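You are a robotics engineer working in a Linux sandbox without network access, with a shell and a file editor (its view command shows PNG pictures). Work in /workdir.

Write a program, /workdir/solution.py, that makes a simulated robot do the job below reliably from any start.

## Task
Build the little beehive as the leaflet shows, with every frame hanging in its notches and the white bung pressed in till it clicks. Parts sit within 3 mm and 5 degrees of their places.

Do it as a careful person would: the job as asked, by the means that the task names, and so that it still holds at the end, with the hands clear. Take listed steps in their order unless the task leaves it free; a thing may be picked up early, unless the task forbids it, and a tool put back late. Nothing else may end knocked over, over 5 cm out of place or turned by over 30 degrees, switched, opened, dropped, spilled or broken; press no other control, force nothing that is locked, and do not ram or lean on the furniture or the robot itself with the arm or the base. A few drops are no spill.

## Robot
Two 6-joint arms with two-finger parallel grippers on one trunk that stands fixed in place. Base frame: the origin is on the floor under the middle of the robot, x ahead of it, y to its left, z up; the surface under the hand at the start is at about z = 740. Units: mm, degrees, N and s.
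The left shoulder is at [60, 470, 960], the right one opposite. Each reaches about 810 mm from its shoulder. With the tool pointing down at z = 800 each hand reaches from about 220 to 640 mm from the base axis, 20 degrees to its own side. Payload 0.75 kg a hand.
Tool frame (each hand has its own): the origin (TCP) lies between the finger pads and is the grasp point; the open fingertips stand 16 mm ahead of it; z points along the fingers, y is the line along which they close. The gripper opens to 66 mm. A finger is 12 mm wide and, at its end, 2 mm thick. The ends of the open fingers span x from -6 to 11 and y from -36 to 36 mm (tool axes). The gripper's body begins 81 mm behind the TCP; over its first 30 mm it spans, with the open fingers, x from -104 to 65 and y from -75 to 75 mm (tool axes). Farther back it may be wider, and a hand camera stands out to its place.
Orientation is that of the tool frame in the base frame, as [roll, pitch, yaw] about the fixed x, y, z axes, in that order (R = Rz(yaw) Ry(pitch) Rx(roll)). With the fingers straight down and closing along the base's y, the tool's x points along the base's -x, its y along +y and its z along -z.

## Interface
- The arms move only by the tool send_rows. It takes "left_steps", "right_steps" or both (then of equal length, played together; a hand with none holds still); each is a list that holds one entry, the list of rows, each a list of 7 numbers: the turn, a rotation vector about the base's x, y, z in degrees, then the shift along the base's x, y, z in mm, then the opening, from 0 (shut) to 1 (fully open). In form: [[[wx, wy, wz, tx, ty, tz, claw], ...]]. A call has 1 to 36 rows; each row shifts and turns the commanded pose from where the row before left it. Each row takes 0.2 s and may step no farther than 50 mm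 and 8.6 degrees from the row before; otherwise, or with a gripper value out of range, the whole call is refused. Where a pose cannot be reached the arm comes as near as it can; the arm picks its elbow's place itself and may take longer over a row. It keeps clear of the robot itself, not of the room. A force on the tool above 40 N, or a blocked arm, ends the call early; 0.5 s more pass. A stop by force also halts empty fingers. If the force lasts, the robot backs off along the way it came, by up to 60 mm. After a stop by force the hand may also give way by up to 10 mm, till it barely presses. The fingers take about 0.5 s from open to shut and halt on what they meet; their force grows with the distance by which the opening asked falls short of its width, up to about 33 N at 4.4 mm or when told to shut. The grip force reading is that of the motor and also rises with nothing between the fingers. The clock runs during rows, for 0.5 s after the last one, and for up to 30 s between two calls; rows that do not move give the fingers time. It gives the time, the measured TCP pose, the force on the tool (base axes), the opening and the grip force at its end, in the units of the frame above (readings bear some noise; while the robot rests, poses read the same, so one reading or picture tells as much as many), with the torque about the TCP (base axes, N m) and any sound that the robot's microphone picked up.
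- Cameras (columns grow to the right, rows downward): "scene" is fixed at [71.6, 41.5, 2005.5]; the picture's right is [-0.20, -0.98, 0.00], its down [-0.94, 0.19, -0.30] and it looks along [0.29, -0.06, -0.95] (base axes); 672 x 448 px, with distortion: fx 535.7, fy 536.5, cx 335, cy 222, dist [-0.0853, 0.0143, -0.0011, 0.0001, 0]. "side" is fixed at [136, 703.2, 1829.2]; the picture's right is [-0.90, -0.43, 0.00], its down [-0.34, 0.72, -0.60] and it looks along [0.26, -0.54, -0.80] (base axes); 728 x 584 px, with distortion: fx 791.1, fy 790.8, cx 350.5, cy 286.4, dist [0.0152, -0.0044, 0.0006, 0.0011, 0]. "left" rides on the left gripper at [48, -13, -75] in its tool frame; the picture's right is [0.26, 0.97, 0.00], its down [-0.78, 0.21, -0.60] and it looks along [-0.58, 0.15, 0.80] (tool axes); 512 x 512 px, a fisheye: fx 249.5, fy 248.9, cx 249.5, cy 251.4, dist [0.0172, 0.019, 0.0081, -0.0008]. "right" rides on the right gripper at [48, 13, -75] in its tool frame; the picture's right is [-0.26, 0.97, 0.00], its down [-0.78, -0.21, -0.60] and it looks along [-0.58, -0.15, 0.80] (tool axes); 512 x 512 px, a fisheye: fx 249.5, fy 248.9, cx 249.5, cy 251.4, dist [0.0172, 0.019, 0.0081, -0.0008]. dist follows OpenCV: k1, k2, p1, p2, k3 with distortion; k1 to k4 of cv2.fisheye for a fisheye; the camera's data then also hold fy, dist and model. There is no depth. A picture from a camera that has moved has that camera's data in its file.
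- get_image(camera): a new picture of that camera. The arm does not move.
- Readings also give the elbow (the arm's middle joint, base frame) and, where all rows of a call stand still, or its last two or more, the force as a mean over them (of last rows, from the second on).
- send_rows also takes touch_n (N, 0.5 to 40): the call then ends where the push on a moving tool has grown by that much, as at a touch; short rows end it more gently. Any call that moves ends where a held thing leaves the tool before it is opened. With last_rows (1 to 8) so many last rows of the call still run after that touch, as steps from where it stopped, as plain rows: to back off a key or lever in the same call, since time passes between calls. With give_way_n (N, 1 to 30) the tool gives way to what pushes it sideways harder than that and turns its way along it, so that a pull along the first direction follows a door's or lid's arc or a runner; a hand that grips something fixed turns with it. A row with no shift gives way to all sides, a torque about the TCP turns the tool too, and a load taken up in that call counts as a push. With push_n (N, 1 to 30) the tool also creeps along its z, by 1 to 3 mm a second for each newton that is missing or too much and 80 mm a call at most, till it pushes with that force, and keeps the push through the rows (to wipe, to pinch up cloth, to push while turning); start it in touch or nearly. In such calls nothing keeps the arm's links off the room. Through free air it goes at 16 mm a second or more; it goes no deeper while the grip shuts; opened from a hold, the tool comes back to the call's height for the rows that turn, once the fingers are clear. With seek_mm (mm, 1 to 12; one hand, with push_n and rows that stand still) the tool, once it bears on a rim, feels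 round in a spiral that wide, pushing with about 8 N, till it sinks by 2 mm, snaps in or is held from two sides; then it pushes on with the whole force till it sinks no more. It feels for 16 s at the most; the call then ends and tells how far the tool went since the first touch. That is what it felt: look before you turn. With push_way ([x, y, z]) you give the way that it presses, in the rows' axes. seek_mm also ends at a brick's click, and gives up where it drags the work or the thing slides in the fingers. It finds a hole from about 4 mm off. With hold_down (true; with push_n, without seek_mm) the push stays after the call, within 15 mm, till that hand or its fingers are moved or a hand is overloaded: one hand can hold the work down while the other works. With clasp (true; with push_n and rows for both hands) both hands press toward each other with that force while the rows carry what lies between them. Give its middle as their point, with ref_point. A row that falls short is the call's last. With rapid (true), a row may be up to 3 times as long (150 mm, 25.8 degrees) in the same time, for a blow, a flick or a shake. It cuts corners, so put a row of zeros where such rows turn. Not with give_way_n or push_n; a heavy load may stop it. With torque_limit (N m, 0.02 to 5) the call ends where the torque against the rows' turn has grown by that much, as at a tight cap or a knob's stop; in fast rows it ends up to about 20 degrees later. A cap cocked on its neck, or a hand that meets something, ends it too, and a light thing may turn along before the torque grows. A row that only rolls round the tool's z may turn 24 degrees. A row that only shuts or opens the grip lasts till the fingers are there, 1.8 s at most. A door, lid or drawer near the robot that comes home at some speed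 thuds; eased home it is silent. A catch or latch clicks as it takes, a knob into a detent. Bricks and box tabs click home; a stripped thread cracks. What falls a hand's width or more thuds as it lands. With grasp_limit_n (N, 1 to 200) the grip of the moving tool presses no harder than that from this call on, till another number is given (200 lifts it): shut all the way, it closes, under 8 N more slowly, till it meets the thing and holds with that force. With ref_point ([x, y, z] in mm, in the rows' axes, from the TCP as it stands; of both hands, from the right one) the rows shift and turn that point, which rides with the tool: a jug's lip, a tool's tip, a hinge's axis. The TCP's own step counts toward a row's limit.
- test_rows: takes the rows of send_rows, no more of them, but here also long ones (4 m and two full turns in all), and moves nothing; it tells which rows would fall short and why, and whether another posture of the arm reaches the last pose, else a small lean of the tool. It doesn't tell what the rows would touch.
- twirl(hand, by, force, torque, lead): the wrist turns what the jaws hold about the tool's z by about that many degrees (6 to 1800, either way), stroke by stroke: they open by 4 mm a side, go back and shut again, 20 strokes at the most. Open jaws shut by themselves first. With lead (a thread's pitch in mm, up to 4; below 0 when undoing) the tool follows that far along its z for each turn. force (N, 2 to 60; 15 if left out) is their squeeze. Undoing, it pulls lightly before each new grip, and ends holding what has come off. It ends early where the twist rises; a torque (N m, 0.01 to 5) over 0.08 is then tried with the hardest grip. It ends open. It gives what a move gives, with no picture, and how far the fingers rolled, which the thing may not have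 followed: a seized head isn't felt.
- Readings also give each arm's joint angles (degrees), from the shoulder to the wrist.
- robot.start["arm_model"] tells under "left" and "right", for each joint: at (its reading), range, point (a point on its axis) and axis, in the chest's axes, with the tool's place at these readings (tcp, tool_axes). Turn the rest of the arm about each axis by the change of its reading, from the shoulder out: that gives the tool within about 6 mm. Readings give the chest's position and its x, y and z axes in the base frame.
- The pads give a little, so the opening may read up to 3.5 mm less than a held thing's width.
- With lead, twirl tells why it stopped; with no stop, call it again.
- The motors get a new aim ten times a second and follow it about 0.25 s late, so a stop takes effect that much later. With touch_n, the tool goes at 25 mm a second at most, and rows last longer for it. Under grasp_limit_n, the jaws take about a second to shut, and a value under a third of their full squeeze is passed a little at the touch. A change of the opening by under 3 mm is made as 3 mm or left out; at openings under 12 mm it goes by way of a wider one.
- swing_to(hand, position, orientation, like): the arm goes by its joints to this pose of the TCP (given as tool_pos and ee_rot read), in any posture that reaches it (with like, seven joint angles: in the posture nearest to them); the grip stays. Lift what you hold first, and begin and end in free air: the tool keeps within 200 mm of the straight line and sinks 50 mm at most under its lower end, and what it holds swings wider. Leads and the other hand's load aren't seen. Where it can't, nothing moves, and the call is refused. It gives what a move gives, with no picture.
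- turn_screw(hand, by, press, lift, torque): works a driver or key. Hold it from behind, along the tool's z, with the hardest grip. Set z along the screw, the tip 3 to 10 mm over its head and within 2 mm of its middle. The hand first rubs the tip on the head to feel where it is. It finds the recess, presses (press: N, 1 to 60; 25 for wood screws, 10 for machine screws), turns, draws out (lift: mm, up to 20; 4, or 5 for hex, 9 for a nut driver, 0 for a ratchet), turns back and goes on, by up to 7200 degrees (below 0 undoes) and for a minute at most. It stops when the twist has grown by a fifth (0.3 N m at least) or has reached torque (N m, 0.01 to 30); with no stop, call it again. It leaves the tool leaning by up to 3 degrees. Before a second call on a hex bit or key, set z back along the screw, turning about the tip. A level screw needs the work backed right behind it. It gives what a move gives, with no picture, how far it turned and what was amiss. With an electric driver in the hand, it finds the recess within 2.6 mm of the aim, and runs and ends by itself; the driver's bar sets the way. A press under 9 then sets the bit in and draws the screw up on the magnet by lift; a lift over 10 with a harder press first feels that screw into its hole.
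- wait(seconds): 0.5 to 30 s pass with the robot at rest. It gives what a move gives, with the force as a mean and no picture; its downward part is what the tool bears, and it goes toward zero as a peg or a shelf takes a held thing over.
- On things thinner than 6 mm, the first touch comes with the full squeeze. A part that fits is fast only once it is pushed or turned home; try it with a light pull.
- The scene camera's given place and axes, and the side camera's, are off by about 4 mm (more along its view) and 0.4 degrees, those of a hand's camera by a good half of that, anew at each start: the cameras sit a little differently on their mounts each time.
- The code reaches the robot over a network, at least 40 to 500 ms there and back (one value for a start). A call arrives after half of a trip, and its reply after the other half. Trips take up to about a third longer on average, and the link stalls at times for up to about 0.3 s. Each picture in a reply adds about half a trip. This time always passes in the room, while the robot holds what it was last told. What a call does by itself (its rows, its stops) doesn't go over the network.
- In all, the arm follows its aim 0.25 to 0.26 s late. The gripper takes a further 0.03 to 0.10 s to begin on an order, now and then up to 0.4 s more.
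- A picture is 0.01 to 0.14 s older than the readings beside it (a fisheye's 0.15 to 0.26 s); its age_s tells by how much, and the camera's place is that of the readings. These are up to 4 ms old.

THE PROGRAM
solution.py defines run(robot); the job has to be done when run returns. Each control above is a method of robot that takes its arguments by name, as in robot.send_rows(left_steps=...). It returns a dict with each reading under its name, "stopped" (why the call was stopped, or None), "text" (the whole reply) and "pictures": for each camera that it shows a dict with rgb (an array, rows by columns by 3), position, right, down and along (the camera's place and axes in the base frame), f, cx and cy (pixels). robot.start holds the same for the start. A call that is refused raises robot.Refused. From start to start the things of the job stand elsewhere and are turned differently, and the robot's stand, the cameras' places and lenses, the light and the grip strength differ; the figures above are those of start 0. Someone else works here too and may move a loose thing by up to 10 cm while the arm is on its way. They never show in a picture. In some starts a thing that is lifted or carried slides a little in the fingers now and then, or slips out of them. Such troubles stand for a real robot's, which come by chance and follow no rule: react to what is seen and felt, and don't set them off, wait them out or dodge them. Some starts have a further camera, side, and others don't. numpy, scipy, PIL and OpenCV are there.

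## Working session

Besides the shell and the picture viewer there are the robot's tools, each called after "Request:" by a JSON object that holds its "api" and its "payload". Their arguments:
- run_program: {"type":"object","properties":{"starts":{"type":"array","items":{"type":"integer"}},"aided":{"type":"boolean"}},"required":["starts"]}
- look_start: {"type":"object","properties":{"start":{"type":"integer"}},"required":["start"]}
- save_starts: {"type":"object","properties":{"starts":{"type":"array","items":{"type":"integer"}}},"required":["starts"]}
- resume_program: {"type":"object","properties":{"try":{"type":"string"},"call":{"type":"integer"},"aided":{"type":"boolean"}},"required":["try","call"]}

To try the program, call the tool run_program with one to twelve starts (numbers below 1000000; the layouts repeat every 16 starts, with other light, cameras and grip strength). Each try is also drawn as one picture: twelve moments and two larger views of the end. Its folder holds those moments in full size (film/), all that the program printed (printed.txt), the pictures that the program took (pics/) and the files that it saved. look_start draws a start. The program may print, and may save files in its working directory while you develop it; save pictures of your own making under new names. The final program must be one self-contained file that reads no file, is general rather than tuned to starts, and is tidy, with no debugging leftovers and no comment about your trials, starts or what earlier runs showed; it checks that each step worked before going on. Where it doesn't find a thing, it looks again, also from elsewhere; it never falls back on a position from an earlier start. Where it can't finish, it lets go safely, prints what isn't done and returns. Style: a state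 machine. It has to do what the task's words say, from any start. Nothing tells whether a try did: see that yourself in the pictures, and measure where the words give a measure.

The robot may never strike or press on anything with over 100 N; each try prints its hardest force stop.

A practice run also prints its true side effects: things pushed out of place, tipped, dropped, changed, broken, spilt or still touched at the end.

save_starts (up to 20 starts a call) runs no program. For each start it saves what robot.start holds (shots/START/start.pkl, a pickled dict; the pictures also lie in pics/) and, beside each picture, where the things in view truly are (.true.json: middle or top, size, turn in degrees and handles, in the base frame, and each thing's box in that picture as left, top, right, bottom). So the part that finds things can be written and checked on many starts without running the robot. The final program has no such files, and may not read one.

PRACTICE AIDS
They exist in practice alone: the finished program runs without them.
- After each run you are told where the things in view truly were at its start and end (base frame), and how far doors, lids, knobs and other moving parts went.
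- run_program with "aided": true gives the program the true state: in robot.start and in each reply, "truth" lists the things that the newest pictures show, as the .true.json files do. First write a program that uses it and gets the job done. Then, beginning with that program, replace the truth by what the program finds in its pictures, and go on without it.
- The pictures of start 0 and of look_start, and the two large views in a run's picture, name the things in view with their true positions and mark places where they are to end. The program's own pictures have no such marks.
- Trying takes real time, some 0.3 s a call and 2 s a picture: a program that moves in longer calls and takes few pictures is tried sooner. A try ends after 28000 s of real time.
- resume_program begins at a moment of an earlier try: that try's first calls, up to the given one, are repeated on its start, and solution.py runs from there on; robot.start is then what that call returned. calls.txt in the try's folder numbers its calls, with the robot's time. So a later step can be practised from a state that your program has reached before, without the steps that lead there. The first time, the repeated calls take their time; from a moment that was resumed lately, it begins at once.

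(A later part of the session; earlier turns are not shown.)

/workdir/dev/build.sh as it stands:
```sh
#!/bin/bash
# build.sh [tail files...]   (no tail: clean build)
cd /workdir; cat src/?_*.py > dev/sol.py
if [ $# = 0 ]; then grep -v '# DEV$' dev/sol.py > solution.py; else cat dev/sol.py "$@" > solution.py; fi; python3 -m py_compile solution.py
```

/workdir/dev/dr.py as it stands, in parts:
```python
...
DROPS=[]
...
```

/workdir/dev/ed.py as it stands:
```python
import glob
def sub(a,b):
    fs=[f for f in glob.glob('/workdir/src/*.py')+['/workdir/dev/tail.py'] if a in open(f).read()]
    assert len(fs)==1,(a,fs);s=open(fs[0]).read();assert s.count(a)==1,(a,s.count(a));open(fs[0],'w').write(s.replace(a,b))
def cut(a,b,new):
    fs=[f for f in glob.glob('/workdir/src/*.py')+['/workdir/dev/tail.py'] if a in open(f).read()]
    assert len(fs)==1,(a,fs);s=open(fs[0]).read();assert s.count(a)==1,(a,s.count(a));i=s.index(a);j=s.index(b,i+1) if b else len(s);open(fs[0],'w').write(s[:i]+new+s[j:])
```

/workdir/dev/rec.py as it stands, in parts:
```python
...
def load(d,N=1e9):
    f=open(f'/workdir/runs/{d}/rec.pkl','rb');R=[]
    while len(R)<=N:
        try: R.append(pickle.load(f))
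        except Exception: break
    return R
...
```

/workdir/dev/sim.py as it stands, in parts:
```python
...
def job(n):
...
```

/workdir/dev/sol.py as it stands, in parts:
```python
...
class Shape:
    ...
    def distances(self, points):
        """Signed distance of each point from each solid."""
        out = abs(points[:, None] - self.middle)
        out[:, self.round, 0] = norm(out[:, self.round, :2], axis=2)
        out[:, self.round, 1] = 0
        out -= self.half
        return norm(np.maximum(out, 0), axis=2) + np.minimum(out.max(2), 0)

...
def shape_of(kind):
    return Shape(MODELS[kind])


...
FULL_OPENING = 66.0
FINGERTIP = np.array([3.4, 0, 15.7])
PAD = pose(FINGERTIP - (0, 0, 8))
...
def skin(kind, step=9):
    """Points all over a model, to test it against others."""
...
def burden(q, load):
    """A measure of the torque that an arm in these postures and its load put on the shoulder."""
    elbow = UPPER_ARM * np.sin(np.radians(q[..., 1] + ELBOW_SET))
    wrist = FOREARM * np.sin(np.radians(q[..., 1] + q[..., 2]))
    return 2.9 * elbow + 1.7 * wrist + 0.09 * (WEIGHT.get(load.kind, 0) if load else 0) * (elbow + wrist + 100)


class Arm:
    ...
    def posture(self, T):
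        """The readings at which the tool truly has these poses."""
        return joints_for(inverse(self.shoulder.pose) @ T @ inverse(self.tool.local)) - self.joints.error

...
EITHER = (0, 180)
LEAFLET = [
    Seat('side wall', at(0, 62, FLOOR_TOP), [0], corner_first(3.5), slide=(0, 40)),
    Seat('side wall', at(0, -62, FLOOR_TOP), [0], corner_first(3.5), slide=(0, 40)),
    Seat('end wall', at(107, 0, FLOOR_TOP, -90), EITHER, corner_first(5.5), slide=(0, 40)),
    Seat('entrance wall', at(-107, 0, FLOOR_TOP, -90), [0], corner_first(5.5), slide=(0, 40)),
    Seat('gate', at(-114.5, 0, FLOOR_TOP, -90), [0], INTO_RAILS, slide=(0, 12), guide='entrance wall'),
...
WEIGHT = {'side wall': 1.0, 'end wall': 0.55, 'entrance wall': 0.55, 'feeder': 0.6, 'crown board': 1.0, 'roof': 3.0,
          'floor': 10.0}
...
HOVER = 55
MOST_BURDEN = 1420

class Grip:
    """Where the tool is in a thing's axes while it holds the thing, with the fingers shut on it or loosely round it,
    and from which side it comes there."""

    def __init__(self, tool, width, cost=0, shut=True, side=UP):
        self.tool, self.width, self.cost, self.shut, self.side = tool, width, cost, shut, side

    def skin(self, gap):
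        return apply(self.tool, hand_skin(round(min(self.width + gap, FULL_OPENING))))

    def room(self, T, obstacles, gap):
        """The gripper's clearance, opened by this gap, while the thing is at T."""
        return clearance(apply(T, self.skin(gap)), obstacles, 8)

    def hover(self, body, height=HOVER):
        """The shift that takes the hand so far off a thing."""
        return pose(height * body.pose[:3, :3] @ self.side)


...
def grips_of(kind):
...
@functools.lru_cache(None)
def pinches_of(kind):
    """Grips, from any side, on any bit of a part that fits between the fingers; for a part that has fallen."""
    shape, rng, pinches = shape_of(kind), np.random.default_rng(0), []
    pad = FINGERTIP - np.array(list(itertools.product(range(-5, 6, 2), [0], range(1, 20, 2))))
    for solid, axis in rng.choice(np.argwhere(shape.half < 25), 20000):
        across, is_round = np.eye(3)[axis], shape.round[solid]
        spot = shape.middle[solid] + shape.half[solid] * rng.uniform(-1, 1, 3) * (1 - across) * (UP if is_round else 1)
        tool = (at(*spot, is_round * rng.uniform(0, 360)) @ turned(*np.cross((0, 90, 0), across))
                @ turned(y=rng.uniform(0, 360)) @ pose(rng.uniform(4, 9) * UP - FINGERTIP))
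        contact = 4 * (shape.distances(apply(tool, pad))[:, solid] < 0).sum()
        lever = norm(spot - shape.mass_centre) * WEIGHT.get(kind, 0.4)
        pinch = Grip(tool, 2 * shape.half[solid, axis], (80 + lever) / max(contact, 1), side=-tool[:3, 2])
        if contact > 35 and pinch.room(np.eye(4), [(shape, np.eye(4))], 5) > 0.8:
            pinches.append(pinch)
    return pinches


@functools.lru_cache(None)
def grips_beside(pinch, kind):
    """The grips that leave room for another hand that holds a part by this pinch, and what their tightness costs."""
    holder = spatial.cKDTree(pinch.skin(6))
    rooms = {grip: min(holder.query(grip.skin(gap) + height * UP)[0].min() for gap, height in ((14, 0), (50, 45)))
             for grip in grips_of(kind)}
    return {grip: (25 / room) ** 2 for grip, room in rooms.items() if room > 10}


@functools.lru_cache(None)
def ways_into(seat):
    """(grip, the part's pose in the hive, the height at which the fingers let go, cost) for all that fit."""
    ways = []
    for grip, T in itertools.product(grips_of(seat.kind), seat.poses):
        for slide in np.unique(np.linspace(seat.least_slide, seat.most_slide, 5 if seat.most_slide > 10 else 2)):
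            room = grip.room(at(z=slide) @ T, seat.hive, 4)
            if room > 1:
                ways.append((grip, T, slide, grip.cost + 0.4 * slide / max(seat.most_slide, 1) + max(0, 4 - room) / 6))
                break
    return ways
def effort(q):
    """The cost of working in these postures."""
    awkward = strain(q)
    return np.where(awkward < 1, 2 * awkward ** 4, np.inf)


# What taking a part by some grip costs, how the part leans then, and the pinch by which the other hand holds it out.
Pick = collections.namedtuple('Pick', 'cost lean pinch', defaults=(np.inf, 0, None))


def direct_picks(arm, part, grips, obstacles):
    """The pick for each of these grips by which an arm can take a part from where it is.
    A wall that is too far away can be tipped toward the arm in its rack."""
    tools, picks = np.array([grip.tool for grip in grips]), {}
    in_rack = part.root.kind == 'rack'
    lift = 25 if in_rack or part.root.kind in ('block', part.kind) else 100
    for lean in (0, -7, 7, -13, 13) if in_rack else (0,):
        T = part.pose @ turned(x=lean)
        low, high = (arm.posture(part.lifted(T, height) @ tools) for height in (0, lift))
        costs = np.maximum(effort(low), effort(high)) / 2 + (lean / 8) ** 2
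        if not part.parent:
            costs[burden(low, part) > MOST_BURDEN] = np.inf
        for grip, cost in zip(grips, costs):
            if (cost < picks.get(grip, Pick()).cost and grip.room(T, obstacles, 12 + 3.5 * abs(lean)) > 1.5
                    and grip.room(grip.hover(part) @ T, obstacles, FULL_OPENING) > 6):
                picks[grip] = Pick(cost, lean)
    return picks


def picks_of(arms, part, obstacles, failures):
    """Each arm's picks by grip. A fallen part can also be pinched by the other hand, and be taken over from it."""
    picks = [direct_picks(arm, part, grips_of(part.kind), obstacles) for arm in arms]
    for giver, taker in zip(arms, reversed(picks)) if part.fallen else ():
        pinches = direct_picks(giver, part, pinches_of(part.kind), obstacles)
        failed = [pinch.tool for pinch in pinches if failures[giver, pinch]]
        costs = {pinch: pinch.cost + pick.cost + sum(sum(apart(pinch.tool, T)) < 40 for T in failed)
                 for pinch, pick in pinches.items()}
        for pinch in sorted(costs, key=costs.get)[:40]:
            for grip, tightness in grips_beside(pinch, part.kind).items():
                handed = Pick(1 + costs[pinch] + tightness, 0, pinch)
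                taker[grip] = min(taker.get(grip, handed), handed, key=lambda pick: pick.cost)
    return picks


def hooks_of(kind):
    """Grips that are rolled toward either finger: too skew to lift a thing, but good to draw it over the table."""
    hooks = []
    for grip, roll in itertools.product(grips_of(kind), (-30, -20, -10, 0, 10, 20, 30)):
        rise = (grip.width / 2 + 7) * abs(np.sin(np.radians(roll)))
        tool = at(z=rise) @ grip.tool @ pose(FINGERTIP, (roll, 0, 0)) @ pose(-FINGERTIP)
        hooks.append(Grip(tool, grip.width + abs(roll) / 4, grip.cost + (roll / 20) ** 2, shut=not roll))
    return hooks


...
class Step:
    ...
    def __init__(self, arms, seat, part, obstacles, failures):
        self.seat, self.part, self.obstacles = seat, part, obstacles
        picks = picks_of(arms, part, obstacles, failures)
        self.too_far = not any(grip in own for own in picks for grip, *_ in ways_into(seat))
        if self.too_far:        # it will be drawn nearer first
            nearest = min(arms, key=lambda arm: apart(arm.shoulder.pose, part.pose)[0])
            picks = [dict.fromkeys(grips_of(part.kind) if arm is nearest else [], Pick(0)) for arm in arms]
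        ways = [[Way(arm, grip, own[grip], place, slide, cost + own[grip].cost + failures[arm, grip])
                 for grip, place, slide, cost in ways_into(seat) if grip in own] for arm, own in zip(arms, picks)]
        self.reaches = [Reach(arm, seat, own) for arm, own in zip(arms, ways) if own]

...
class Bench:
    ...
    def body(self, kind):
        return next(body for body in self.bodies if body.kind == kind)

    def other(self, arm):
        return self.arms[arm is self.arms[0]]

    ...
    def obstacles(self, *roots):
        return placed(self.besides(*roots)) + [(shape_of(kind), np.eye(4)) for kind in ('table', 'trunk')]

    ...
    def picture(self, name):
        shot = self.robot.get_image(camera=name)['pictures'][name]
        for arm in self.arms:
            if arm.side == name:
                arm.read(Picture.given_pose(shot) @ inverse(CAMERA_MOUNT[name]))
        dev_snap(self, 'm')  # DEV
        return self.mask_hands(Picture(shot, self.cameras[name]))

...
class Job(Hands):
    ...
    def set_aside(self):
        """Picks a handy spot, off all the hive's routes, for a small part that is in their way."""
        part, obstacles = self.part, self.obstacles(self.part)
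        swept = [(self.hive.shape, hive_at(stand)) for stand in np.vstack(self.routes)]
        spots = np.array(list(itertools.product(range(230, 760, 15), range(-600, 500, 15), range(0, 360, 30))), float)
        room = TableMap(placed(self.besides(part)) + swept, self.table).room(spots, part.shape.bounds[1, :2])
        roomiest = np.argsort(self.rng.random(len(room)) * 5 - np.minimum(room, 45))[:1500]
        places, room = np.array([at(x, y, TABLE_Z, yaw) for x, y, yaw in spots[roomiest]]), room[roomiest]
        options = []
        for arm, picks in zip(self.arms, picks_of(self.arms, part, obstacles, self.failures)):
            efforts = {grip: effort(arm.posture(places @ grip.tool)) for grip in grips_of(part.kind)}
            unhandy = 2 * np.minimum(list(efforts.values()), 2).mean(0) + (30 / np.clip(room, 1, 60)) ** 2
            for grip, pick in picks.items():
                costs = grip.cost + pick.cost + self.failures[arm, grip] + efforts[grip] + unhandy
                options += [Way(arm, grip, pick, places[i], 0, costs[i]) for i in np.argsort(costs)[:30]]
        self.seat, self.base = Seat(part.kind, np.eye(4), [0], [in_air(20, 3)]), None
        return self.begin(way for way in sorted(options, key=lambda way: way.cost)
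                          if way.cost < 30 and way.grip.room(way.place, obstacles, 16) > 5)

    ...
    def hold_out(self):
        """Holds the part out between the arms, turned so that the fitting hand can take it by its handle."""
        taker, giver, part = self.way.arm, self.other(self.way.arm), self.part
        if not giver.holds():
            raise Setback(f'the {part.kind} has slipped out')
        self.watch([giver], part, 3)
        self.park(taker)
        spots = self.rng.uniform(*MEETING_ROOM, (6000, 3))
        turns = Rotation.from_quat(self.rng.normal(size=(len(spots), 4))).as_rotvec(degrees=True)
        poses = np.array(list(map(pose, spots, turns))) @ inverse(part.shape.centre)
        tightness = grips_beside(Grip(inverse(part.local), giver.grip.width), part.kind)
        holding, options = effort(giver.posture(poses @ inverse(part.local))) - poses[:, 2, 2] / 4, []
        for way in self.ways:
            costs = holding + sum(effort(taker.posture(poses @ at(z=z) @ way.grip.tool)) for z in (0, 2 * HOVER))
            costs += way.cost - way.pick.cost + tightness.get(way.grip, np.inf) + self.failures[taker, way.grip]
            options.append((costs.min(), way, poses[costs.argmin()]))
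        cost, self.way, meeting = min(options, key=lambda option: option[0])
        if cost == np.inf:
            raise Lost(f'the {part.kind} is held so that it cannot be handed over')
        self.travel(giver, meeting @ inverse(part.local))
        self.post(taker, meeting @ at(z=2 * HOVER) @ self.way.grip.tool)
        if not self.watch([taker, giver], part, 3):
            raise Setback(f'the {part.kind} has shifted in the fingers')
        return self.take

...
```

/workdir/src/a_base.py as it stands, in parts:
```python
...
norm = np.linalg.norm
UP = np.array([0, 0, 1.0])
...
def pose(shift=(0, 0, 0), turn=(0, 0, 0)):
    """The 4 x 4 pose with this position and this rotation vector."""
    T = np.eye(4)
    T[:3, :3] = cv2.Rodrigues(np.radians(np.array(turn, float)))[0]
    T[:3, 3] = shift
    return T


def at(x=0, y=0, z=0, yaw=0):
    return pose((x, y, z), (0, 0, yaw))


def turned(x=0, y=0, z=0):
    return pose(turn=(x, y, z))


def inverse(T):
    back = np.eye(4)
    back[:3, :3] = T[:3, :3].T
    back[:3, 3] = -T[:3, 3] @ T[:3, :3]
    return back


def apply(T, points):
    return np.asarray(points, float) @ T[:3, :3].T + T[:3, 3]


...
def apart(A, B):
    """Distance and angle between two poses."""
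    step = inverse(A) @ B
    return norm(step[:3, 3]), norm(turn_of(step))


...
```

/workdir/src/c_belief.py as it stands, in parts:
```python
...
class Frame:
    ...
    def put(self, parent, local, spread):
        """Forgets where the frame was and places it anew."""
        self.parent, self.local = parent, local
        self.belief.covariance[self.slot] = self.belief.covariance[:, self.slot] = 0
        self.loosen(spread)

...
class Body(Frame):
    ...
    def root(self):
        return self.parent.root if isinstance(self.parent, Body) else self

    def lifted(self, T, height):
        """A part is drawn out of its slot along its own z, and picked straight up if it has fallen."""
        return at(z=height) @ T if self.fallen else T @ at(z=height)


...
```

```bash
cd /workdir/dev; cat sim.py; echo ------; cat dr.py; echo -----; cat dr4.py; echo ----; cat sn.py; ls drops; ls ../runs | tail -30; df -h /workdir | tail -1
```

```text
"""kinematic dry run of the whole job: sim.py layouts..."""
import sys,os,pickle,time,multiprocessing as mp,traceback
sys.path[:0]=['/workdir','/workdir/dev'];os.makedirs('/tmp/sim',exist_ok=True);os.chdir('/workdir/dev')
import fit0
os.chdir('/tmp/sim')
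import solution as S
from solution import *
os.chdir('/workdir/dev')
KIND={'side':'side wall','end':'end wall','entrance':'entrance wall','crown':'crown board'}
LEAF=[(741,-156,-8),(742,10,-4),(721,-3,4),(683,-54,9),(699,-123,-7),(718,-39,-1),(712,110,2),(804,-63,1),(732,-91,2),(749,89,9),(752,87,-6),(727,-57,16),(742,-120,12),(692,-24,1),(722,-50,1),(761,17,-2)]
def seg(a,b,n=8): return np.linspace(a,b,n)
class Fake:
    class Refused(Exception): pass
    def __init__(s,n): s.start=pickle.load(open(f'../shots/{n%32}/start.pkl','rb'));s.r={k:v for k,v in s.start.items() if k!='pictures'};s.r['stopped']=None;s.r['text']='';s.C={};s.q={};s.n=0;s.t=0;s.truth=None;s.hits={}
    def out(s,h):
        T=pose(SHOULDER[h])@links(s.q[h])[-1];s.r[h+'_tool_pos']=T[:3,3];s.r[h+'_ee_rot']=Rotation.from_matrix(T[:3,:3]).as_euler('xyz',degrees=True);s.n+=1;return dict(s.r)
    def swing_to(s,hand,position,orientation,like):
        s.C[hand]=pose(position,Rotation.from_euler('xyz',orientation,degrees=True).as_rotvec(degrees=True));s.q[hand]=joints_for(inverse(pose(SHOULDER[hand]))@s.C[hand]);return s.out(hand)
    def send_rows(s,**kw):
        h='left' if 'left_steps' in kw else 'right';J=s.J;arm=[a for a in J.arms if a.side==h][0];rows=kw[h+'_steps'][0]
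        B=J.besides(arm.tool);o=J.other(arm);OL=[pose(SHOULDER[o.side])@L for L in links(s.q[o.side])]
        for row in rows:
            p=s.C[h][:3,3]+row[3:6];s.C[h]=pose(turn=row[:3])@s.C[h];s.C[h][:3,3]=p;s.t+=.2
            od=joints_for(inverse(pose(SHOULDER[h]))@s.C[h]);dn,up=arm.leads(s.q[h])-arm.learnt-arm.drift;s.q[h]=np.clip(s.q[h],od-up,od-dn)
            L=[pose(SHOULDER[h])@L for L in links(s.q[h])];P=apply(L[-1],hand_skin(round(max(arm.opening,arm.width))))
            hit=lambda k,c:s.hits.__setitem__(k,min(s.hits.get(k,99),round(c)))
            if clearance(P,placed(B),0)<-1:
                for b in B:
                    c=clearance(P,placed([b]),0)
                    if c<-1: hit(f'{s.state}:{J.part and J.part.kind}:hand-{b.kind}',c)
            d=norm(np.vstack([seg(L[2][:3,3],L[3][:3,3]),seg(L[3][:3,3],L[5][:3,3])[:5]])[:,None]-np.vstack([seg(OL[2][:3,3],OL[3][:3,3]),seg(OL[3][:3,3],OL[5][:3,3])[:5]]),axis=2).min()
            if d<130: hit(f'{s.state}:arms',d-130)
            c=clearance(P,[(shape_of('hand'),OL[-1])],15)
            if c<15: hit(f'{s.state}:{J.part and J.part.kind}:hands',c)
        w=rows[-1][6]*66;s.r[h+'_gripper_width']=w if w>0 else s.held;s.t+=.7
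        s.r['heard']='snap' if s.state=='insert' else ''
        return s.out(h)
class Dry(Job):
    def picture(s,name):
        s.robot.pics+=1
        if s.resume==s.survey: return Picture(s.robot.start['pictures'][name],s.cameras[name])
    def match(s,p):
        for b in s.bodies: b.shown,b.match=100,.9
    def look(s,eyes,*a): s.robot.pics+=len(eyes);s.match(0);eyes[0].calibrated=True
    def find(s,p,roots,within=0): s.match(0);return roots
    def shut_on(s,arm,body,grip): s.robot.held=grip.width-.5;Job.shut_on(s,arm,body,grip)
    def press(s): s.robot.held=0;return Job.press(s)
def job(n):
    t0=time.process_time();R=Fake(n);R.pics=0;S.REC[0]=R;S.LOG=open(f'/tmp/sim/{n}.txt','w');S.NTR[0]=0;J=R.J=Dry(R);out=[]
    for a in J.arms: a.camera.checked=True
    W=[(KIND.get(k,k),T) for k,T in fit0.world(fit0.truth(n%32))]
    for b in J.bodies:
        b.found=True
        if b.kind=='leaflet': b.local=at(*LEAF[n%16][:2],0,LEAF[n%16][2])@rest_pose(b)
        elif not b.parent: b.local=[T for k,T in W if k==b.kind][0]
    rng=np.random.default_rng(n)
    if n>=32:
        for i in range(1000):
            b=J.body(rng.choice(MOVE));T=at(*rng.uniform(-100,100,2)*.8)@b.pose@at(yaw=rng.uniform(-25,25));known=cv2.convexHull(np.vstack([outline(*t) for t in placed(J.besides())]))[:,0]
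            if norm((T-b.pose)[:2,3])>50 and TableMap(placed(J.besides(b)),known).room(np.array([[*apply(T,b.shape.bounds.mean(0))[:2],yaw_of(T)]]),np.ptp(b.shape.bounds,axis=0)[:2]/2)[0]>12: out.append(f'[{b.kind} {(T-b.pose)[:2,3]}]');b.local=T;break
    def st(J,state):
        R.state=k=state.__name__;dev_state(J,state)
        if k=='take': out.append('%s%s%.0f%s%s'%(J.part.kind[:3],J.way.arm.side[0].upper(),np.degrees(np.arccos(-J.way.grip.tool[2,2])),'/%d'%J.way.lean if J.way.lean else '','v%d'%J.way.slide if J.way.slide else ''))
        if k in('set_aside','draw_near'): out.append(k.upper())
        if k=='slide_hive': out.append('(%.0f,%.0f,%.0f)'%tuple(J.routes[0][-1]-J.routes[0][0]))
    def tr(J,t): out.append(f'<{R.state}: {t}>');dev_trouble(J,t)
    S.dev_match=lambda *a:0;S.dev_state=st;S.dev_trouble=tr;S.print=lambda *a,**k:print(*a,**k) if k else 0
    try: J.run()
    except RuntimeError: pass
    except Exception: out.append(traceback.format_exc()[-350:])
    return f"{n}: {len(J.fitted)} done t{R.t:.0f} cpu{time.process_time()-t0:.0f} "+' '.join(o for o in out if os.environ.get('V') or o[0] in '<[SD')+(f'\n     HITS {R.hits}' if R.hits else '')
MOVE=os.environ.get('MOVE','floor,feeder,bung,crown board,roof').split(',')
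if __name__=='__main__':
    for r in mp.Pool(2).imap(job,[int(a) for a in sys.argv[1:]]): print(r,flush=True)
------
from sn import *
import glob
DROPS=[]
for f in sorted(glob.glob('/workdir/runs/044*/log.txt')):
    for l in open(f):
        if ' DROP ' in l: DROPS.append(dict(eval(l.split(' DROP ')[1].replace('np.int64','')),run=f.split('/')[3]))
if __name__=='__main__':
    A=[]
    for i,d in enumerate(DROPS):
        print(i,d['run'][4:],d['kind'],d['k'],d['true'],d['true'] and round(norm(np.subtract(d['true'][0],d['spot'])[:2])))
        J,P=shot(d['run'],d['ns'][-1]);c=d['true'][0] if d['true'] else d['spot'];p=P.project(apply(inverse(P.camera.pose),c));r=55 if d['kind'] in('bung','gate') else 120
        im=np.uint8(np.clip(np.exp(P.logs)-25,0,255))[:,:,::-1].copy();k=100/r
        im=cv2.warpAffine(im,np.array([[k,0,-k*(p[0]-r)],[0,k,-k*(p[1]-r)]]),(200,200));cv2.putText(im,f"{i} {d['kind'][:6]}",(3,14),0,.5,(255,0,0),2);A.append(im)
    show(A,8)
-----
from dr import *
import time,multiprocessing as mp
def one(i):
    d=DROPS[i];t0=time.time();V=[]
    for n in d['ns']:
        J,P=shot(d['run'],n)
        for b in J.besides():
            if b.parent and apart(b.pose,J.bodies[d['index']].pose)[0]<200: b.loosen(4*IN_STAND)
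        J.match(P);V.append((P,P.camera.pose))
        if os.environ.get('V'): print([(b.kind,tw(b.local),round(b.match,2)) for b in J.besides() if 'wall' in b.kind])
    part=J.bodies[d['index']];F=FallFinder(part,J.besides(part),np.random.default_rng(int(os.environ.get('S',0))))
    for P,T in V: P.camera=Camera(J.belief,None,T,(0,)*6);F.clues.append(Clues(P,F.others,J.table))
    V=[P for P,T in V if P.fisheye];del S.WEIGHS[:];t1=time.time();m=F.settle()
    W=sorted(S.WEIGHS,key=lambda w:-w[1]-w[2]);U=[]
    for w in W:
        if all(part.shape.distances(apply(inverse(u[0])@w[0],part.shape.edge)).min(1).max()>3 for u in U): U.append(w)
    def f(T): return '%s z%s y%.0f t%.0f'%(np.round(apply(T,part.shape.bounds.mean(0))-d['true'][0]).astype(int),np.int32(T[:2,2]*10),yaw_of(T),np.degrees(np.arccos(T[2,2])))
    part.found=True;A=[];np.save(f'drops/pose{i}.npy',part.pose)
    for P in V:
        p=P.project(apply(inverse(P.camera.pose)@part.pose,part.shape.bounds.mean(0)));r=part.shape.size*.6;A.append(draw(J,P,(*(p-r),*(p+r)),w=260))
        cv2.putText(A[-1],str(i),(3,14),0,.5,(255,0,0),2)
    return ' '.join(map(str,[i,d['kind'],d['true'][1:],'%.0fs m%.2f'%(time.time()-t1,m),' | '.join('c%.2f e%.2f %.2f/%.0f %s'%(c,e,mm/max(n,1),n,f(T)) for T,c,e,n,mm in U[:int(os.environ.get('N',2))])])),A
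if __name__=='__main__':
    A=[]
    for s,a in mp.Pool(2).imap(one,list(map(int,sys.argv[1:]))): print(s,flush=True);A+=a
    show(A,6)
----
import sys,os,pickle,functools;sys.path[:0]=['/workdir','/workdir/dev'];os.makedirs('/tmp/rp',exist_ok=True);os.chdir('/tmp/rp')
import solution as S,rec,cv2,numpy as np
from solution import *
os.chdir('/workdir/dev');S.dev_match=S.dev_snap=lambda *a:0;S.dev_find=lambda r,x:x
class Up(pickle.Unpickler):
    def persistent_load(s,p): return {'class':lambda n:getattr(S,n),'shape':S.shape_of,'seat':S.LEAFLET.__getitem__,'robot':lambda _:None}[p[0]](p[1])
def job(d,n,tag='m'): return Up(open(f'/workdir/runs/{d}/{tag}{n:04d}.pkl','rb')).load()
@functools.lru_cache(None)
def index(d):
    c=f'/workdir/runs/{d}/index.npy'
    if not os.path.exists(c): np.save(c,index0(d))
    return np.load(c)
def index0(d):
    f=open(f'/workdir/runs/{d}/rec.pkl','rb');o=[0]*int(open(f'/workdir/runs/{d}/log.txt').read(20).split()[0])
    while True:
        o.append(f.tell())
        try: pickle.load(f)
        except Exception: return o
def call(d,n): f=open(f'/workdir/runs/{d}/rec.pkl','rb');f.seek(index(d)[n]);return pickle.load(f)
def shot(d,n):
    J=job(d,n);_,kw,r=call(d,n);c=kw['camera'];P=Picture(r['pictures'][c],J.cameras[c])
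    if hasattr(J,'mask_hands'): J.mask_hands(P)
    return J,P
def draw(J,P,box=None,w=700,kinds=None,h=None):
    E=Edges.of(P,J.besides());B=J.besides()
    if box is None:
        p=E.pixel[[B[i].kind in kinds for i in E.body]] if kinds else E.pixel;c=(p.min(0)+p.max(0))/2;r=np.ptp(p,axis=0).max()/2+12;box=(*(c-r),*(c+r))
    x0,y0,x1,y1=box;k=w/(x1-x0);im=np.uint8(np.clip(np.exp(P.logs)-25,0,255))[:,:,::-1].copy();im[cv2.morphologyEx(P.hidden,cv2.MORPH_GRADIENT,np.ones((2,2)))>0]=(120,120,0)
    im=cv2.warpAffine(im,np.array([[k,0,-k*x0],[0,k,-k*y0]]),(w,h or int(round(k*(y1-y0)))),flags=cv2.INTER_CUBIC)
    for p,t in zip((E.pixel-(x0,y0))*k,E.along): cv2.line(im,np.int32((p-1.5*t)*16).tolist(),np.int32((p+1.5*t)*16).tolist(),(255,0,255) if k<2.5 else (255,255,0),1,cv2.LINE_AA,4)
    return im
def show(A,c=2):
    c=min(c,len(A));A=list(A)+[A[0]*0]*(-len(A)%c);cv2.imwrite('/workdir/dev/a.png',np.vstack([np.hstack(A[i:i+c]) for i in range(0,len(A),c)]))
def rep(J): return ' '.join(f'{b.kind[:3]}{b.match:.1f}/{b.shown:.0f}'.replace('0.','.') for b in J.besides() if b.shown)
0.pkl
1.pkl
10.pkl
11.pkl
12.pkl
13.pkl
14.pkl
15.pkl
16.pkl
17.pkl
18.pkl
19.pkl
2.pkl
20.pkl
21.pkl
22.pkl
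23.pkl
24.pkl
25.pkl
26.pkl
27.pkl
28.pkl
29.pkl
3.pkl
30.pkl
31.pkl
32.pkl
33.pkl
34.pkl
35.pkl
4.pkl
5.pkl
6.pkl
7.pkl
8.pkl
9.pkl
pose0.npy
pose1.npy
pose10.npy
pose11.npy
pose12.npy
pose14.npy
pose16.npy
pose17.npy
pose18.npy
pose20.npy
pose21.npy
pose23.npy
pose25.npy
pose26.npy
pose28.npy
pose29.npy
pose3.npy
pose30.npy
pose31.npy
pose32.npy
pose33.npy
pose34.npy
pose35.npy
pose4.npy
pose5.npy
pose6.npy
043_start266
043_start267
043_start268
043_start269
043_start270
043_start271
043_start272
043_start273
043_start274
043_start276
044_start10
044_start11
044_start15
044_start3
044_start4
044_start5
044_start6
044_start8
045_start277
045_start278
045_start279
045_start280
045_start281
045_start282
045_start283
045_start284
045_start285
045_start286
045_start287
045_start288
/dev/vda        252G   36G   46G  44% /
```

```bash
cd /workdir/dev; export OMP_NUM_THREADS=1 OPENBLAS_NUM_THREADS=1; sed -i 's/J.way.lean/J.way.pick.lean/g' sim.py; ./build.sh dev/tail.py
cat > pk.py <<'E'
from dr import *
import time
def one(i):
    d=DROPS[i];J=job(d['run'],d['ns'][-1]);part=J.bodies[d['index']]
    for b in J.bodies: b.fallen=False
    part.put(None,np.load(f'drops/pose{i}.npy'),np.ones(6));part.fallen=part.found=True
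    t=time.time();n=len(pinches_of(part.kind));t1=time.time()
    ob=J.obstacles(part);P=picks_of(J.arms,part,ob,J.failures);t2=time.time()
    seat=next(s for s in LEAFLET if s.kind==part.kind);ok={g for g,*_ in ways_into(seat)}
    s=f"{i} {part.kind} {d['true']} pinches {n} {t1-t:.1f}s picks {t2-t1:.1f}s "
    for a,p in zip(J.arms,P):
        D=[v.cost for g,v in p.items() if not v.pinch and g in ok];H=[v for g,v in p.items() if v.pinch and g in ok]
        s+=f" | {a.side} direct {len(D)} {min(D,default=0):.1f} handed {len(H)}"
        if H:
            h=min(H,key=lambda v:v.cost);T=part.pose@h.pinch.tool;s+=f" {h.cost:.1f} w{h.pinch.width:.0f} at {h.pinch.tool[:3,3]} z{T[:3,2]}"
    print(s,flush=True)
for i in map(int,sys.argv[1:]): one(i)
E
python3 pk.py 0 1 3 4 5 6 10 11 12 14 16 17 18 20 21 23 25 26 28 29 30 31 32 33 34 35
```

```text
0 bung ([384.0, -193.0, 755.0], -105.0, 90) pinches 6718 3.7s picks 7.9s  | left direct 0 0.0 handed 10 5.6 w30 at [ 4.6 -4.0  5.1] z[-0.5  0.2 -0.8] | right direct 0 0.0 handed 0
1 feeder ([366.0, -115.0, 782.0], 74.0, 0) pinches 255 4.3s picks 4.0s  | left direct 7 0.0 handed 10 2.0 w3 at [-15.4 -27.4  67.1] z[ 0.6 -0.2 -0.8] | right direct 47 0.0 handed 5 2.0 w3 at [-15.4 -27.4  67.1] z[ 0.6 -0.2 -0.8]
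3 frame ([436.0, 231.0, 782.0], -86.0, 0) pinches 5549 4.3s picks 9.2s  | left direct 57 0.0 handed 0 | right direct 0 0.0 handed 44 1.9 w15 at [  0.0 -55.4 -17.7] z[-0.5 -0.0 -0.9]
4 entrance wall ([535.0, 346.0, 798.0], -103.0, 0) pinches 1404 4.0s picks 7.7s  | left direct 72 0.0 handed 0 | right direct 0 0.0 handed 8 1.8 w10 at [-19.7   0.0  86.3] z[-0.1 -0.3 -0.9]
5 bung ([413.0, -212.0, 750.0], 128.0, 0) pinches 6718 0.0s picks 7.4s  | left direct 0 0.0 handed 0 | right direct 4 0.0 handed 0
6 feeder ([373.0, -218.0, 757.0], -128.0, 90) pinches 255 0.0s picks 0.1s  | left direct 0 0.0 handed 0 | right direct 0 0.0 handed 0
10 bung ([461.0, 53.0, 750.0], 157.0, 180) pinches 6718 0.0s picks 5.1s  | left direct 0 0.0 handed 0 | right direct 0 0.0 handed 85 3.7 w30 at [ 0.3 -0.5 -0.3] z[ 0.2 -0.4 -0.9]
11 crown board ([375.0, -324.0, 751.0], -86.0, 0) pinches 2766 4.4s picks 4.4s  | left direct 0 0.0 handed 11 2.7 w16 at [19.6  0.0 22.7] z[-0.0  0.4 -0.9] | right direct 70 0.0 handed 0
12 bung ([281.0, -245.0, 755.0], -129.0, 90) pinches 6718 0.0s picks 8.2s  | left direct 0 0.0 handed 29 4.5 w30 at [-4.9  0.4  3.1] z[-0.5  0.2 -0.8] | right direct 0 0.0 handed 0
14 gate ([351.0, 85.0, 766.0], -65.0, 180) pinches 5030 3.3s picks 2.4s  | left direct 0 0.0 handed 7 2.6 w4 at [ 1.2  0.0 -6.8] z[-0.1  0.3 -1.0] | right direct 0 0.0 handed 7 3.4 w40 at [-0.0  5.1  7.6] z[ 0.3  0.2 -0.9]
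16 entrance wall ([459.0, 335.0, 761.0], -168.0, 95) pinches 1404 0.0s picks 0.2s  | left direct 0 0.0 handed 0 | right direct 0 0.0 handed 0
17 feeder ([583.0, -153.0, 757.0], 155.0, 90) pinches 255 0.0s picks 0.1s  | left direct 0 0.0 handed 0 | right direct 0 0.0 handed 0
18 gate ([221.0, 76.0, 751.0], -90.0, 90) pinches 5030 0.0s picks 2.5s  | left direct 0 0.0 handed 0 | right direct 0 0.0 handed 0
20 end wall ([486.0, 212.0, 798.0], -90.0, 9) pinches 13329 3.3s picks 12.0s  | left direct 71 0.0 handed 0 | right direct 0 0.0 handed 28 1.8 w10 at [ 8.6  0.0 54.3] z[ 0.1  0.7 -0.7]
21 bung ([301.0, -177.0, 750.0], 27.0, 0) pinches 6718 0.0s picks 12.4s  | left direct 5 0.2 handed 0 | right direct 44 0.0 handed 0
23 gate ([328.0, 12.0, 778.0], 31.0, 96) pinches 5030 0.0s picks 2.5s  | left direct 0 0.0 handed 7 5.7 w4 at [-10.7   0.0  10.6] z[ 0.2  0.3 -0.9] | right direct 0 0.0 handed 7 2.7 w4 at [-9.8  0.0 10.5] z[ 0.2 -0.2 -1.0]
25 side wall ([566.0, 259.0, 796.0], -90.0, 22) pinches 3640 4.6s picks 9.3s  | left direct 0 0.0 handed 0 | right direct 0 0.0 handed 127 2.3 w10 at [10.6  0.0 98.4] z[ 0.3  0.5 -0.8]
26 bung ([325.0, 16.0, 750.0], 79.0, 0) pinches 6718 0.0s picks 8.7s  | left direct 12 0.0 handed 0 | right direct 6 0.0 handed 0
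28 gate ([381.0, 137.0, 746.0], -176.0, 69) pinches 5030 0.0s picks 1.5s  | left direct 0 0.0 handed 0 | right direct 0 0.0 handed 0
29 frame ([405.0, 359.0, 853.0], -100.0, 38) pinches 5549 0.0s picks 8.9s  | left direct 20 0.0 handed 0 | right direct 0 0.0 handed 101 1.8 w8 at [ 0.4 65.6 -4.0] z[ 0.0  1.0 -0.1]
30 side wall ([633.0, 339.0, 798.0], -87.0, 0) pinches 3640 0.0s picks 10.6s  | left direct 0 0.0 handed 0 | right direct 0 0.0 handed 95 2.0 w10 at [-91.0   0.0  94.1] z[ 0.0 -0.7 -0.7]
31 bung ([595.0, 185.0, 750.0], 107.0, 0) pinches 6718 0.0s picks 1.6s  | left direct 0 0.0 handed 0 | right direct 0 0.0 handed 0
32 crown board ([407.0, -318.0, 770.0], 106.0, 17) pinches 2766 0.0s picks 2.7s  | left direct 0 0.0 handed 11 2.4 w16 at [27.7  0.0 23.8] z[ 0.3 -0.1 -0.9] | right direct 60 0.0 handed 0
33 gate ([477.0, 148.0, 749.0], -81.0, 69) pinches 5030 0.0s picks 1.1s  | left direct 0 0.0 handed 0 | right direct 0 0.0 handed 1 9.0 w40 at [-0.0 12.3 35.0] z[-0.2 -0.4 -0.9]
34 frame ([423.0, 508.0, 752.0], 147.0, 89) pinches 5549 0.0s picks 5.9s  | left direct 43 0.0 handed 0 | right direct 0 0.0 handed 99 1.8 w8 at [ 0.4 65.6 -4.0] z[-0.0  1.0 -0.1]
35 side wall ([594.0, 253.0, 810.0], -90.0, 0) pinches 3640 0.0s picks 7.5s  | left direct 24 0.0 handed 0 | right direct 0 0.0 handed 41 1.9 w10 at [58.7  0.0 44.1] z[-0.0 -0.2 -1.0]
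```

```bash
cd /workdir/dev; export OMP_NUM_THREADS=1 OPENBLAS_NUM_THREADS=1
cat > e1.py <<'E'
from ed import *
cut('class Grip:','    def skin(self, gap):','''class Grip:
    """Where the tool is in a thing's axes while it holds the thing, with the fingers shut on it or loosely round it."""

    def __init__(self, tool, width, cost=0, shut=True):
        self.tool, self.width, self.cost, self.shut = tool, width, cost, shut

''')
cut('''        """The shift that takes the hand so far off a thing."""''','\n\n@functools','''        """The shift that takes the hand so far off a thing: upward, or backward off one that has fallen."""
        return pose(height * (-body.pose @ self.tool if body.fallen else body.pose)[:3, 2])
''')
cut('def pinches_of(kind):','@functools.lru_cache(None)\ndef ways_into','''def pinches_of(kind):
    """Grips, from any side, on any bit of a part that fits between the fingers; for a part that has fallen."""
    def consider(solid, axis, pads):
        tool = pads @ turned(z=rng.choice(EITHER)) @ inverse(PAD)
        contact = 4 * (shape.distances(apply(tool, pad))[:, solid] < 0).sum()
        lever = norm(pads[:3, 3] - shape.mass_centre) * WEIGHT.get(kind, 0.4)
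        pinch = Grip(tool, 2 * shape.half[solid, axis], (80 + lever) / max(contact, 1))
        if contact > 35 and pinch.room(np.eye(4), [(shape, np.eye(4))], 5) > 0.8:
            pinches[pinch] = solid, axis, pads

    shape, rng, pinches = shape_of(kind), np.random.default_rng(0), {}
    pad = FINGERTIP - np.array(list(itertools.product(range(-5, 6, 2), [0], range(2, 20, 2))))
    for solid, axis in rng.choice(np.argwhere(shape.half < 25), 15000):
        across, is_round = np.eye(3)[axis], shape.round[solid]
        spot = shape.middle[solid] + shape.half[solid] * rng.uniform(-1, 1, 3) * (1 - across) * (UP if is_round else 1)
        squared = at(*spot, is_round * rng.uniform(0, 360)) @ turned(*np.cross((0, 90, 0), across))
        consider(solid, axis, squared @ turned(y=rng.uniform(0, 360)))
    for solid, axis, pads in itertools.cycle(list(pinches.values())):
        if len(pinches) > 5000:
            return list(pinches)
        consider(solid, axis, pads @ pose(rng.normal(0, (3, 0, 3)), rng.normal(0, (0, 15, 0))))


@functools.lru_cache(None)
def grips_beside(pinch, kind):
    """The grips that leave room for another hand that holds a part by this pinch, and what their tightness costs."""
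    holder, costs = spatial.cKDTree(pinch.skin(6)), {}
    for grip in grips_of(kind):
        points = np.vstack([grip.skin(14), grip.skin(50) - 45 * grip.tool[:3, 2]])
        room = holder.query(points, distance_upper_bound=30)[0].min()
        if room > 10:
            costs[grip] = (25 / room) ** 2
    return costs


''')
cut('def direct_picks(','def hooks_of','''def direct_picks(arm, part, grips, obstacles, lean=0):
    """Those of some grips by which an arm can take a part from where it is, with their picks, the best first."""
    lift = 25 if part.root.kind in ('rack', 'block', part.kind) else 100
    T, tools = part.pose @ turned(x=lean), np.array([grip.tool for grip in grips])
    low, high = (arm.posture(part.lifted(T, height) @ tools) for height in (0, lift))
    costs = np.maximum(effort(low), effort(high)) / 2 + (lean / 8) ** 2
    if not part.parent:
        costs[burden(low, part) > MOST_BURDEN] = np.inf
    for grip, cost in sorted(zip(grips, costs), key=lambda pair: pair[0].cost + pair[1]):
        if (cost < np.inf and grip.room(T, obstacles, 12 + 3.5 * abs(lean)) > 1.5
                and grip.room(grip.hover(part) @ T, obstacles, FULL_OPENING) > 6):
            yield grip, Pick(cost, lean)


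def handed_picks(giver, part, obstacles, failures):
    """Grips and picks by which a fallen part can be taken over from the other hand, once that has pinched it."""
    failed = [pinch.tool for pinch in pinches_of(part.kind) if failures[giver, pinch]]
    pinches = itertools.islice(direct_picks(giver, part, pinches_of(part.kind), obstacles), 300)
    for pinch, pick in itertools.islice((pair for pair in pinches if grips_beside(pair[0], part.kind)), 60):
        cost = 1 + pinch.cost + pick.cost + sum(sum(apart(pinch.tool, T)) < 40 for T in failed)
        for grip, tightness in grips_beside(pinch, part.kind).items():
            yield grip, Pick(cost + tightness, 0, pinch)


def picks_of(arm, other, part, obstacles, failures):
    """An arm's cheapest pick for each grip. A wall that is too far away can be tipped toward the arm in its rack."""
    leans = (0, -7, 7, -13, 13) if part.root.kind == 'rack' else (0,)
    picks = [pair for lean in leans for pair in direct_picks(arm, part, grips_of(part.kind), obstacles, lean)]
    picks += handed_picks(other, part, obstacles, failures) if part.fallen else []
    return dict(sorted(picks, key=lambda pair: -pair[1].cost))


''')
sub("defaults=(np.inf, 0, None))","defaults=(0, 0, None))")
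sub("if arm is nearest else [], Pick(0))","if arm is nearest else [], Pick())")
sub("picks = picks_of(arms, part, obstacles, failures)","picks = [picks_of(*pair, part, obstacles, failures) for pair in (arms, arms[::-1])]")
sub('''        for arm, picks in zip(self.arms, picks_of(self.arms, part, obstacles, self.failures)):
''','''        for arm in self.arms:
''')
sub("for grip, pick in picks.items():","for grip, pick in picks_of(arm, self.other(arm), part, obstacles, self.failures).items():")
sub("poses @ at(z=z) @ way.grip.tool)) for z in (0, 2 * HOVER))","poses @ way.grip.tool @ at(z=z))) for z in (0, -2 * HOVER))")
sub("meeting @ at(z=2 * HOVER) @ self.way.grip.tool)","meeting @ self.way.grip.tool @ at(z=-2 * HOVER))")
E
python3 e1.py; ./build.sh dev/tail.py; sed -i 's/P=picks_of(J.arms,part,ob,J.failures)/P=[picks_of(a,J.other(a),part,ob,J.failures) for a in J.arms]/' pk.py; python3 pk.py 0 3 6 10 12 14 16 17 18 20 23 25 28 29 31 32 33 34
```

```text
0 bung ([384.0, -193.0, 755.0], -105.0, 90) pinches 5054 3.1s picks 2.1s  | left direct 0 0.0 handed 14 5.2 w30 at [ 6.3 -5.0  4.4] z[-0.6  0.2 -0.7] | right direct 1 0.3 handed 0
3 frame ([436.0, 231.0, 782.0], -86.0, 0) pinches 5001 3.8s picks 8.9s  | left direct 57 0.0 handed 0 | right direct 0 0.0 handed 52 1.8 w15 at [  0.0 -53.3 -25.7] z[-0.1 -0.0 -1.0]
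6 feeder ([373.0, -218.0, 757.0], -128.0, 90) pinches 5001 5.4s picks 1.8s  | left direct 0 0.0 handed 42 1.5 w2 at [ 2.7 52.6 52.7] z[-0.0 -0.0 -1.0] | right direct 0 0.0 handed 0
10 bung ([461.0, 53.0, 750.0], 157.0, 180) pinches 5054 0.0s picks 1.7s  | left direct 0 0.0 handed 0 | right direct 0 0.0 handed 56 3.9 w30 at [ 1.4 -0.0 -0.3] z[-0.3 -0.4 -0.8]
12 bung ([281.0, -245.0, 755.0], -129.0, 90) pinches 5054 0.0s picks 2.0s  | left direct 0 0.0 handed 30 4.4 w30 at [-7.0  0.6  3.1] z[-0.7  0.4 -0.5] | right direct 0 0.0 handed 0
14 gate ([351.0, 85.0, 766.0], -65.0, 180) pinches 5001 2.8s picks 1.2s  | left direct 0 0.0 handed 7 1.7 w4 at [-3.0  0.0 -4.5] z[-0.2  0.3 -0.9] | right direct 0 0.0 handed 7 1.7 w4 at [ 4.5 -0.0 -3.7] z[ 0.1 -0.2 -1.0]
16 entrance wall ([459.0, 335.0, 761.0], -168.0, 95) pinches 5001 4.2s picks 0.7s  | left direct 0 0.0 handed 0 | right direct 0 0.0 handed 0
17 feeder ([583.0, -153.0, 757.0], 155.0, 90) pinches 5001 0.0s picks 1.4s  | left direct 0 0.0 handed 0 | right direct 0 0.0 handed 0
18 gate ([221.0, 76.0, 751.0], -90.0, 90) pinches 5001 0.0s picks 3.1s  | left direct 1 0.0 handed 0 | right direct 0 0.0 handed 0
20 end wall ([486.0, 212.0, 798.0], -90.0, 9) pinches 9818 2.6s picks 6.6s  | left direct 71 0.0 handed 0 | right direct 0 0.0 handed 29 1.4 w10 at [ 4.8  0.0 54.3] z[ 0.1  0.6 -0.8]
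23 gate ([328.0, 12.0, 778.0], 31.0, 96) pinches 5001 0.0s picks 1.4s  | left direct 0 0.0 handed 7 1.8 w4 at [-14.5  -0.0  -3.8] z[ 0.2 -0.1 -1.0] | right direct 0 0.0 handed 7 2.2 w4 at [-9.7 -0.0 -4.9] z[ 0.2 -0.3 -0.9]
25 side wall ([566.0, 259.0, 796.0], -90.0, 22) pinches 5001 4.1s picks 7.6s  | left direct 0 0.0 handed 0 | right direct 0 0.0 handed 42 2.2 w10 at [13.8  0.0 99.3] z[ 0.3  0.5 -0.8]
28 gate ([381.0, 137.0, 746.0], -176.0, 69) pinches 5001 0.0s picks 1.2s  | left direct 0 0.0 handed 0 | right direct 0 0.0 handed 0
29 frame ([405.0, 359.0, 853.0], -100.0, 38) pinches 5001 0.0s picks 5.3s  | left direct 20 0.0 handed 0 | right direct 0 0.0 handed 82 1.6 w8 at [-4.8 67.3 -4.0] z[-0.2 -1.0 -0.0]
31 bung ([595.0, 185.0, 750.0], 107.0, 0) pinches 5054 0.0s picks 0.9s  | left direct 0 0.0 handed 0 | right direct 0 0.0 handed 0
32 crown board ([407.0, -318.0, 770.0], 106.0, 17) pinches 5001 3.9s picks 5.7s  | left direct 0 0.0 handed 27 1.8 w16 at [-32.3  -0.0  19.6] z[ 0.0  0.7 -0.7] | right direct 60 0.0 handed 0
33 gate ([477.0, 148.0, 749.0], -81.0, 69) pinches 5001 0.0s picks 0.8s  | left direct 0 0.0 handed 0 | right direct 0 0.0 handed 0
34 frame ([423.0, 508.0, 752.0], 147.0, 89) pinches 5001 0.0s picks 0.4s  | left direct 43 0.0 handed 0 | right direct 0 0.0 handed 83 1.6 w8 at [-4.8 67.3 -4.0] z[-0.2 -1.0 -0.0]
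```

```bash
cd /workdir/dev; export OMP_NUM_THREADS=1 OPENBLAS_NUM_THREADS=1
cat > e1.py <<'E'
from ed import *
sub("if contact > 35 and pinch.room(np.eye(4), [(shape, np.eye(4))], 5) > 0.8:","if contact > 35 and pinch.room(np.eye(4), [(shape, pose(z * tool[:3, 2])) for z in (0, 3)], 5) > 0.8:")
sub("pinches = itertools.islice(direct_picks(giver, part, pinches_of(part.kind), obstacles), 300)","pinches = direct_picks(giver, part, pinches_of(part.kind), obstacles)")
E
python3 e1.py; ./build.sh dev/tail.py; sed -i 's/    print(s,flush=True)/    print(s,[len(list(direct_picks(a,part,pinches_of(part.kind),o))) for a in J.arms for o in (ob,ob[-2:])],flush=True)/' pk.py; python3 pk.py 0 6 16 17 18 28 31 33; python3 dr.py >/dev/null
```

```text
0 bung ([384.0, -193.0, 755.0], -105.0, 90) pinches 5009 4.0s picks 2.1s  | left direct 0 0.0 handed 14 5.2 w30 at [ 6.3 -5.0  4.4] z[-0.6  0.2 -0.7] | right direct 1 0.3 handed 0 [0, 0, 25, 172]
6 feeder ([373.0, -218.0, 757.0], -128.0, 90) pinches 5001 7.0s picks 1.8s  | left direct 0 0.0 handed 0 | right direct 0 0.0 handed 0 [0, 0, 7, 7]
16 entrance wall ([459.0, 335.0, 761.0], -168.0, 95) pinches 5001 5.6s picks 0.7s  | left direct 0 0.0 handed 0 | right direct 0 0.0 handed 0 [0, 192, 0, 0]
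17 feeder ([583.0, -153.0, 757.0], 155.0, 90) pinches 5001 0.0s picks 1.2s  | left direct 0 0.0 handed 0 | right direct 0 0.0 handed 0 [0, 0, 6, 22]
18 gate ([221.0, 76.0, 751.0], -90.0, 90) pinches 5001 3.8s picks 3.8s  | left direct 1 0.0 handed 0 | right direct 0 0.0 handed 0 [380, 483, 231, 237]
28 gate ([381.0, 137.0, 746.0], -176.0, 69) pinches 5001 0.0s picks 1.1s  | left direct 0 0.0 handed 0 | right direct 0 0.0 handed 0 [2, 506, 0, 95]
31 bung ([595.0, 185.0, 750.0], 107.0, 0) pinches 5009 0.0s picks 0.9s  | left direct 0 0.0 handed 0 | right direct 0 0.0 handed 0 [2, 377, 0, 0]
33 gate ([477.0, 148.0, 749.0], -81.0, 69) pinches 5001 0.0s picks 0.8s  | left direct 0 0.0 handed 0 | right direct 0 0.0 handed 0 [0, 187, 0, 0]
```

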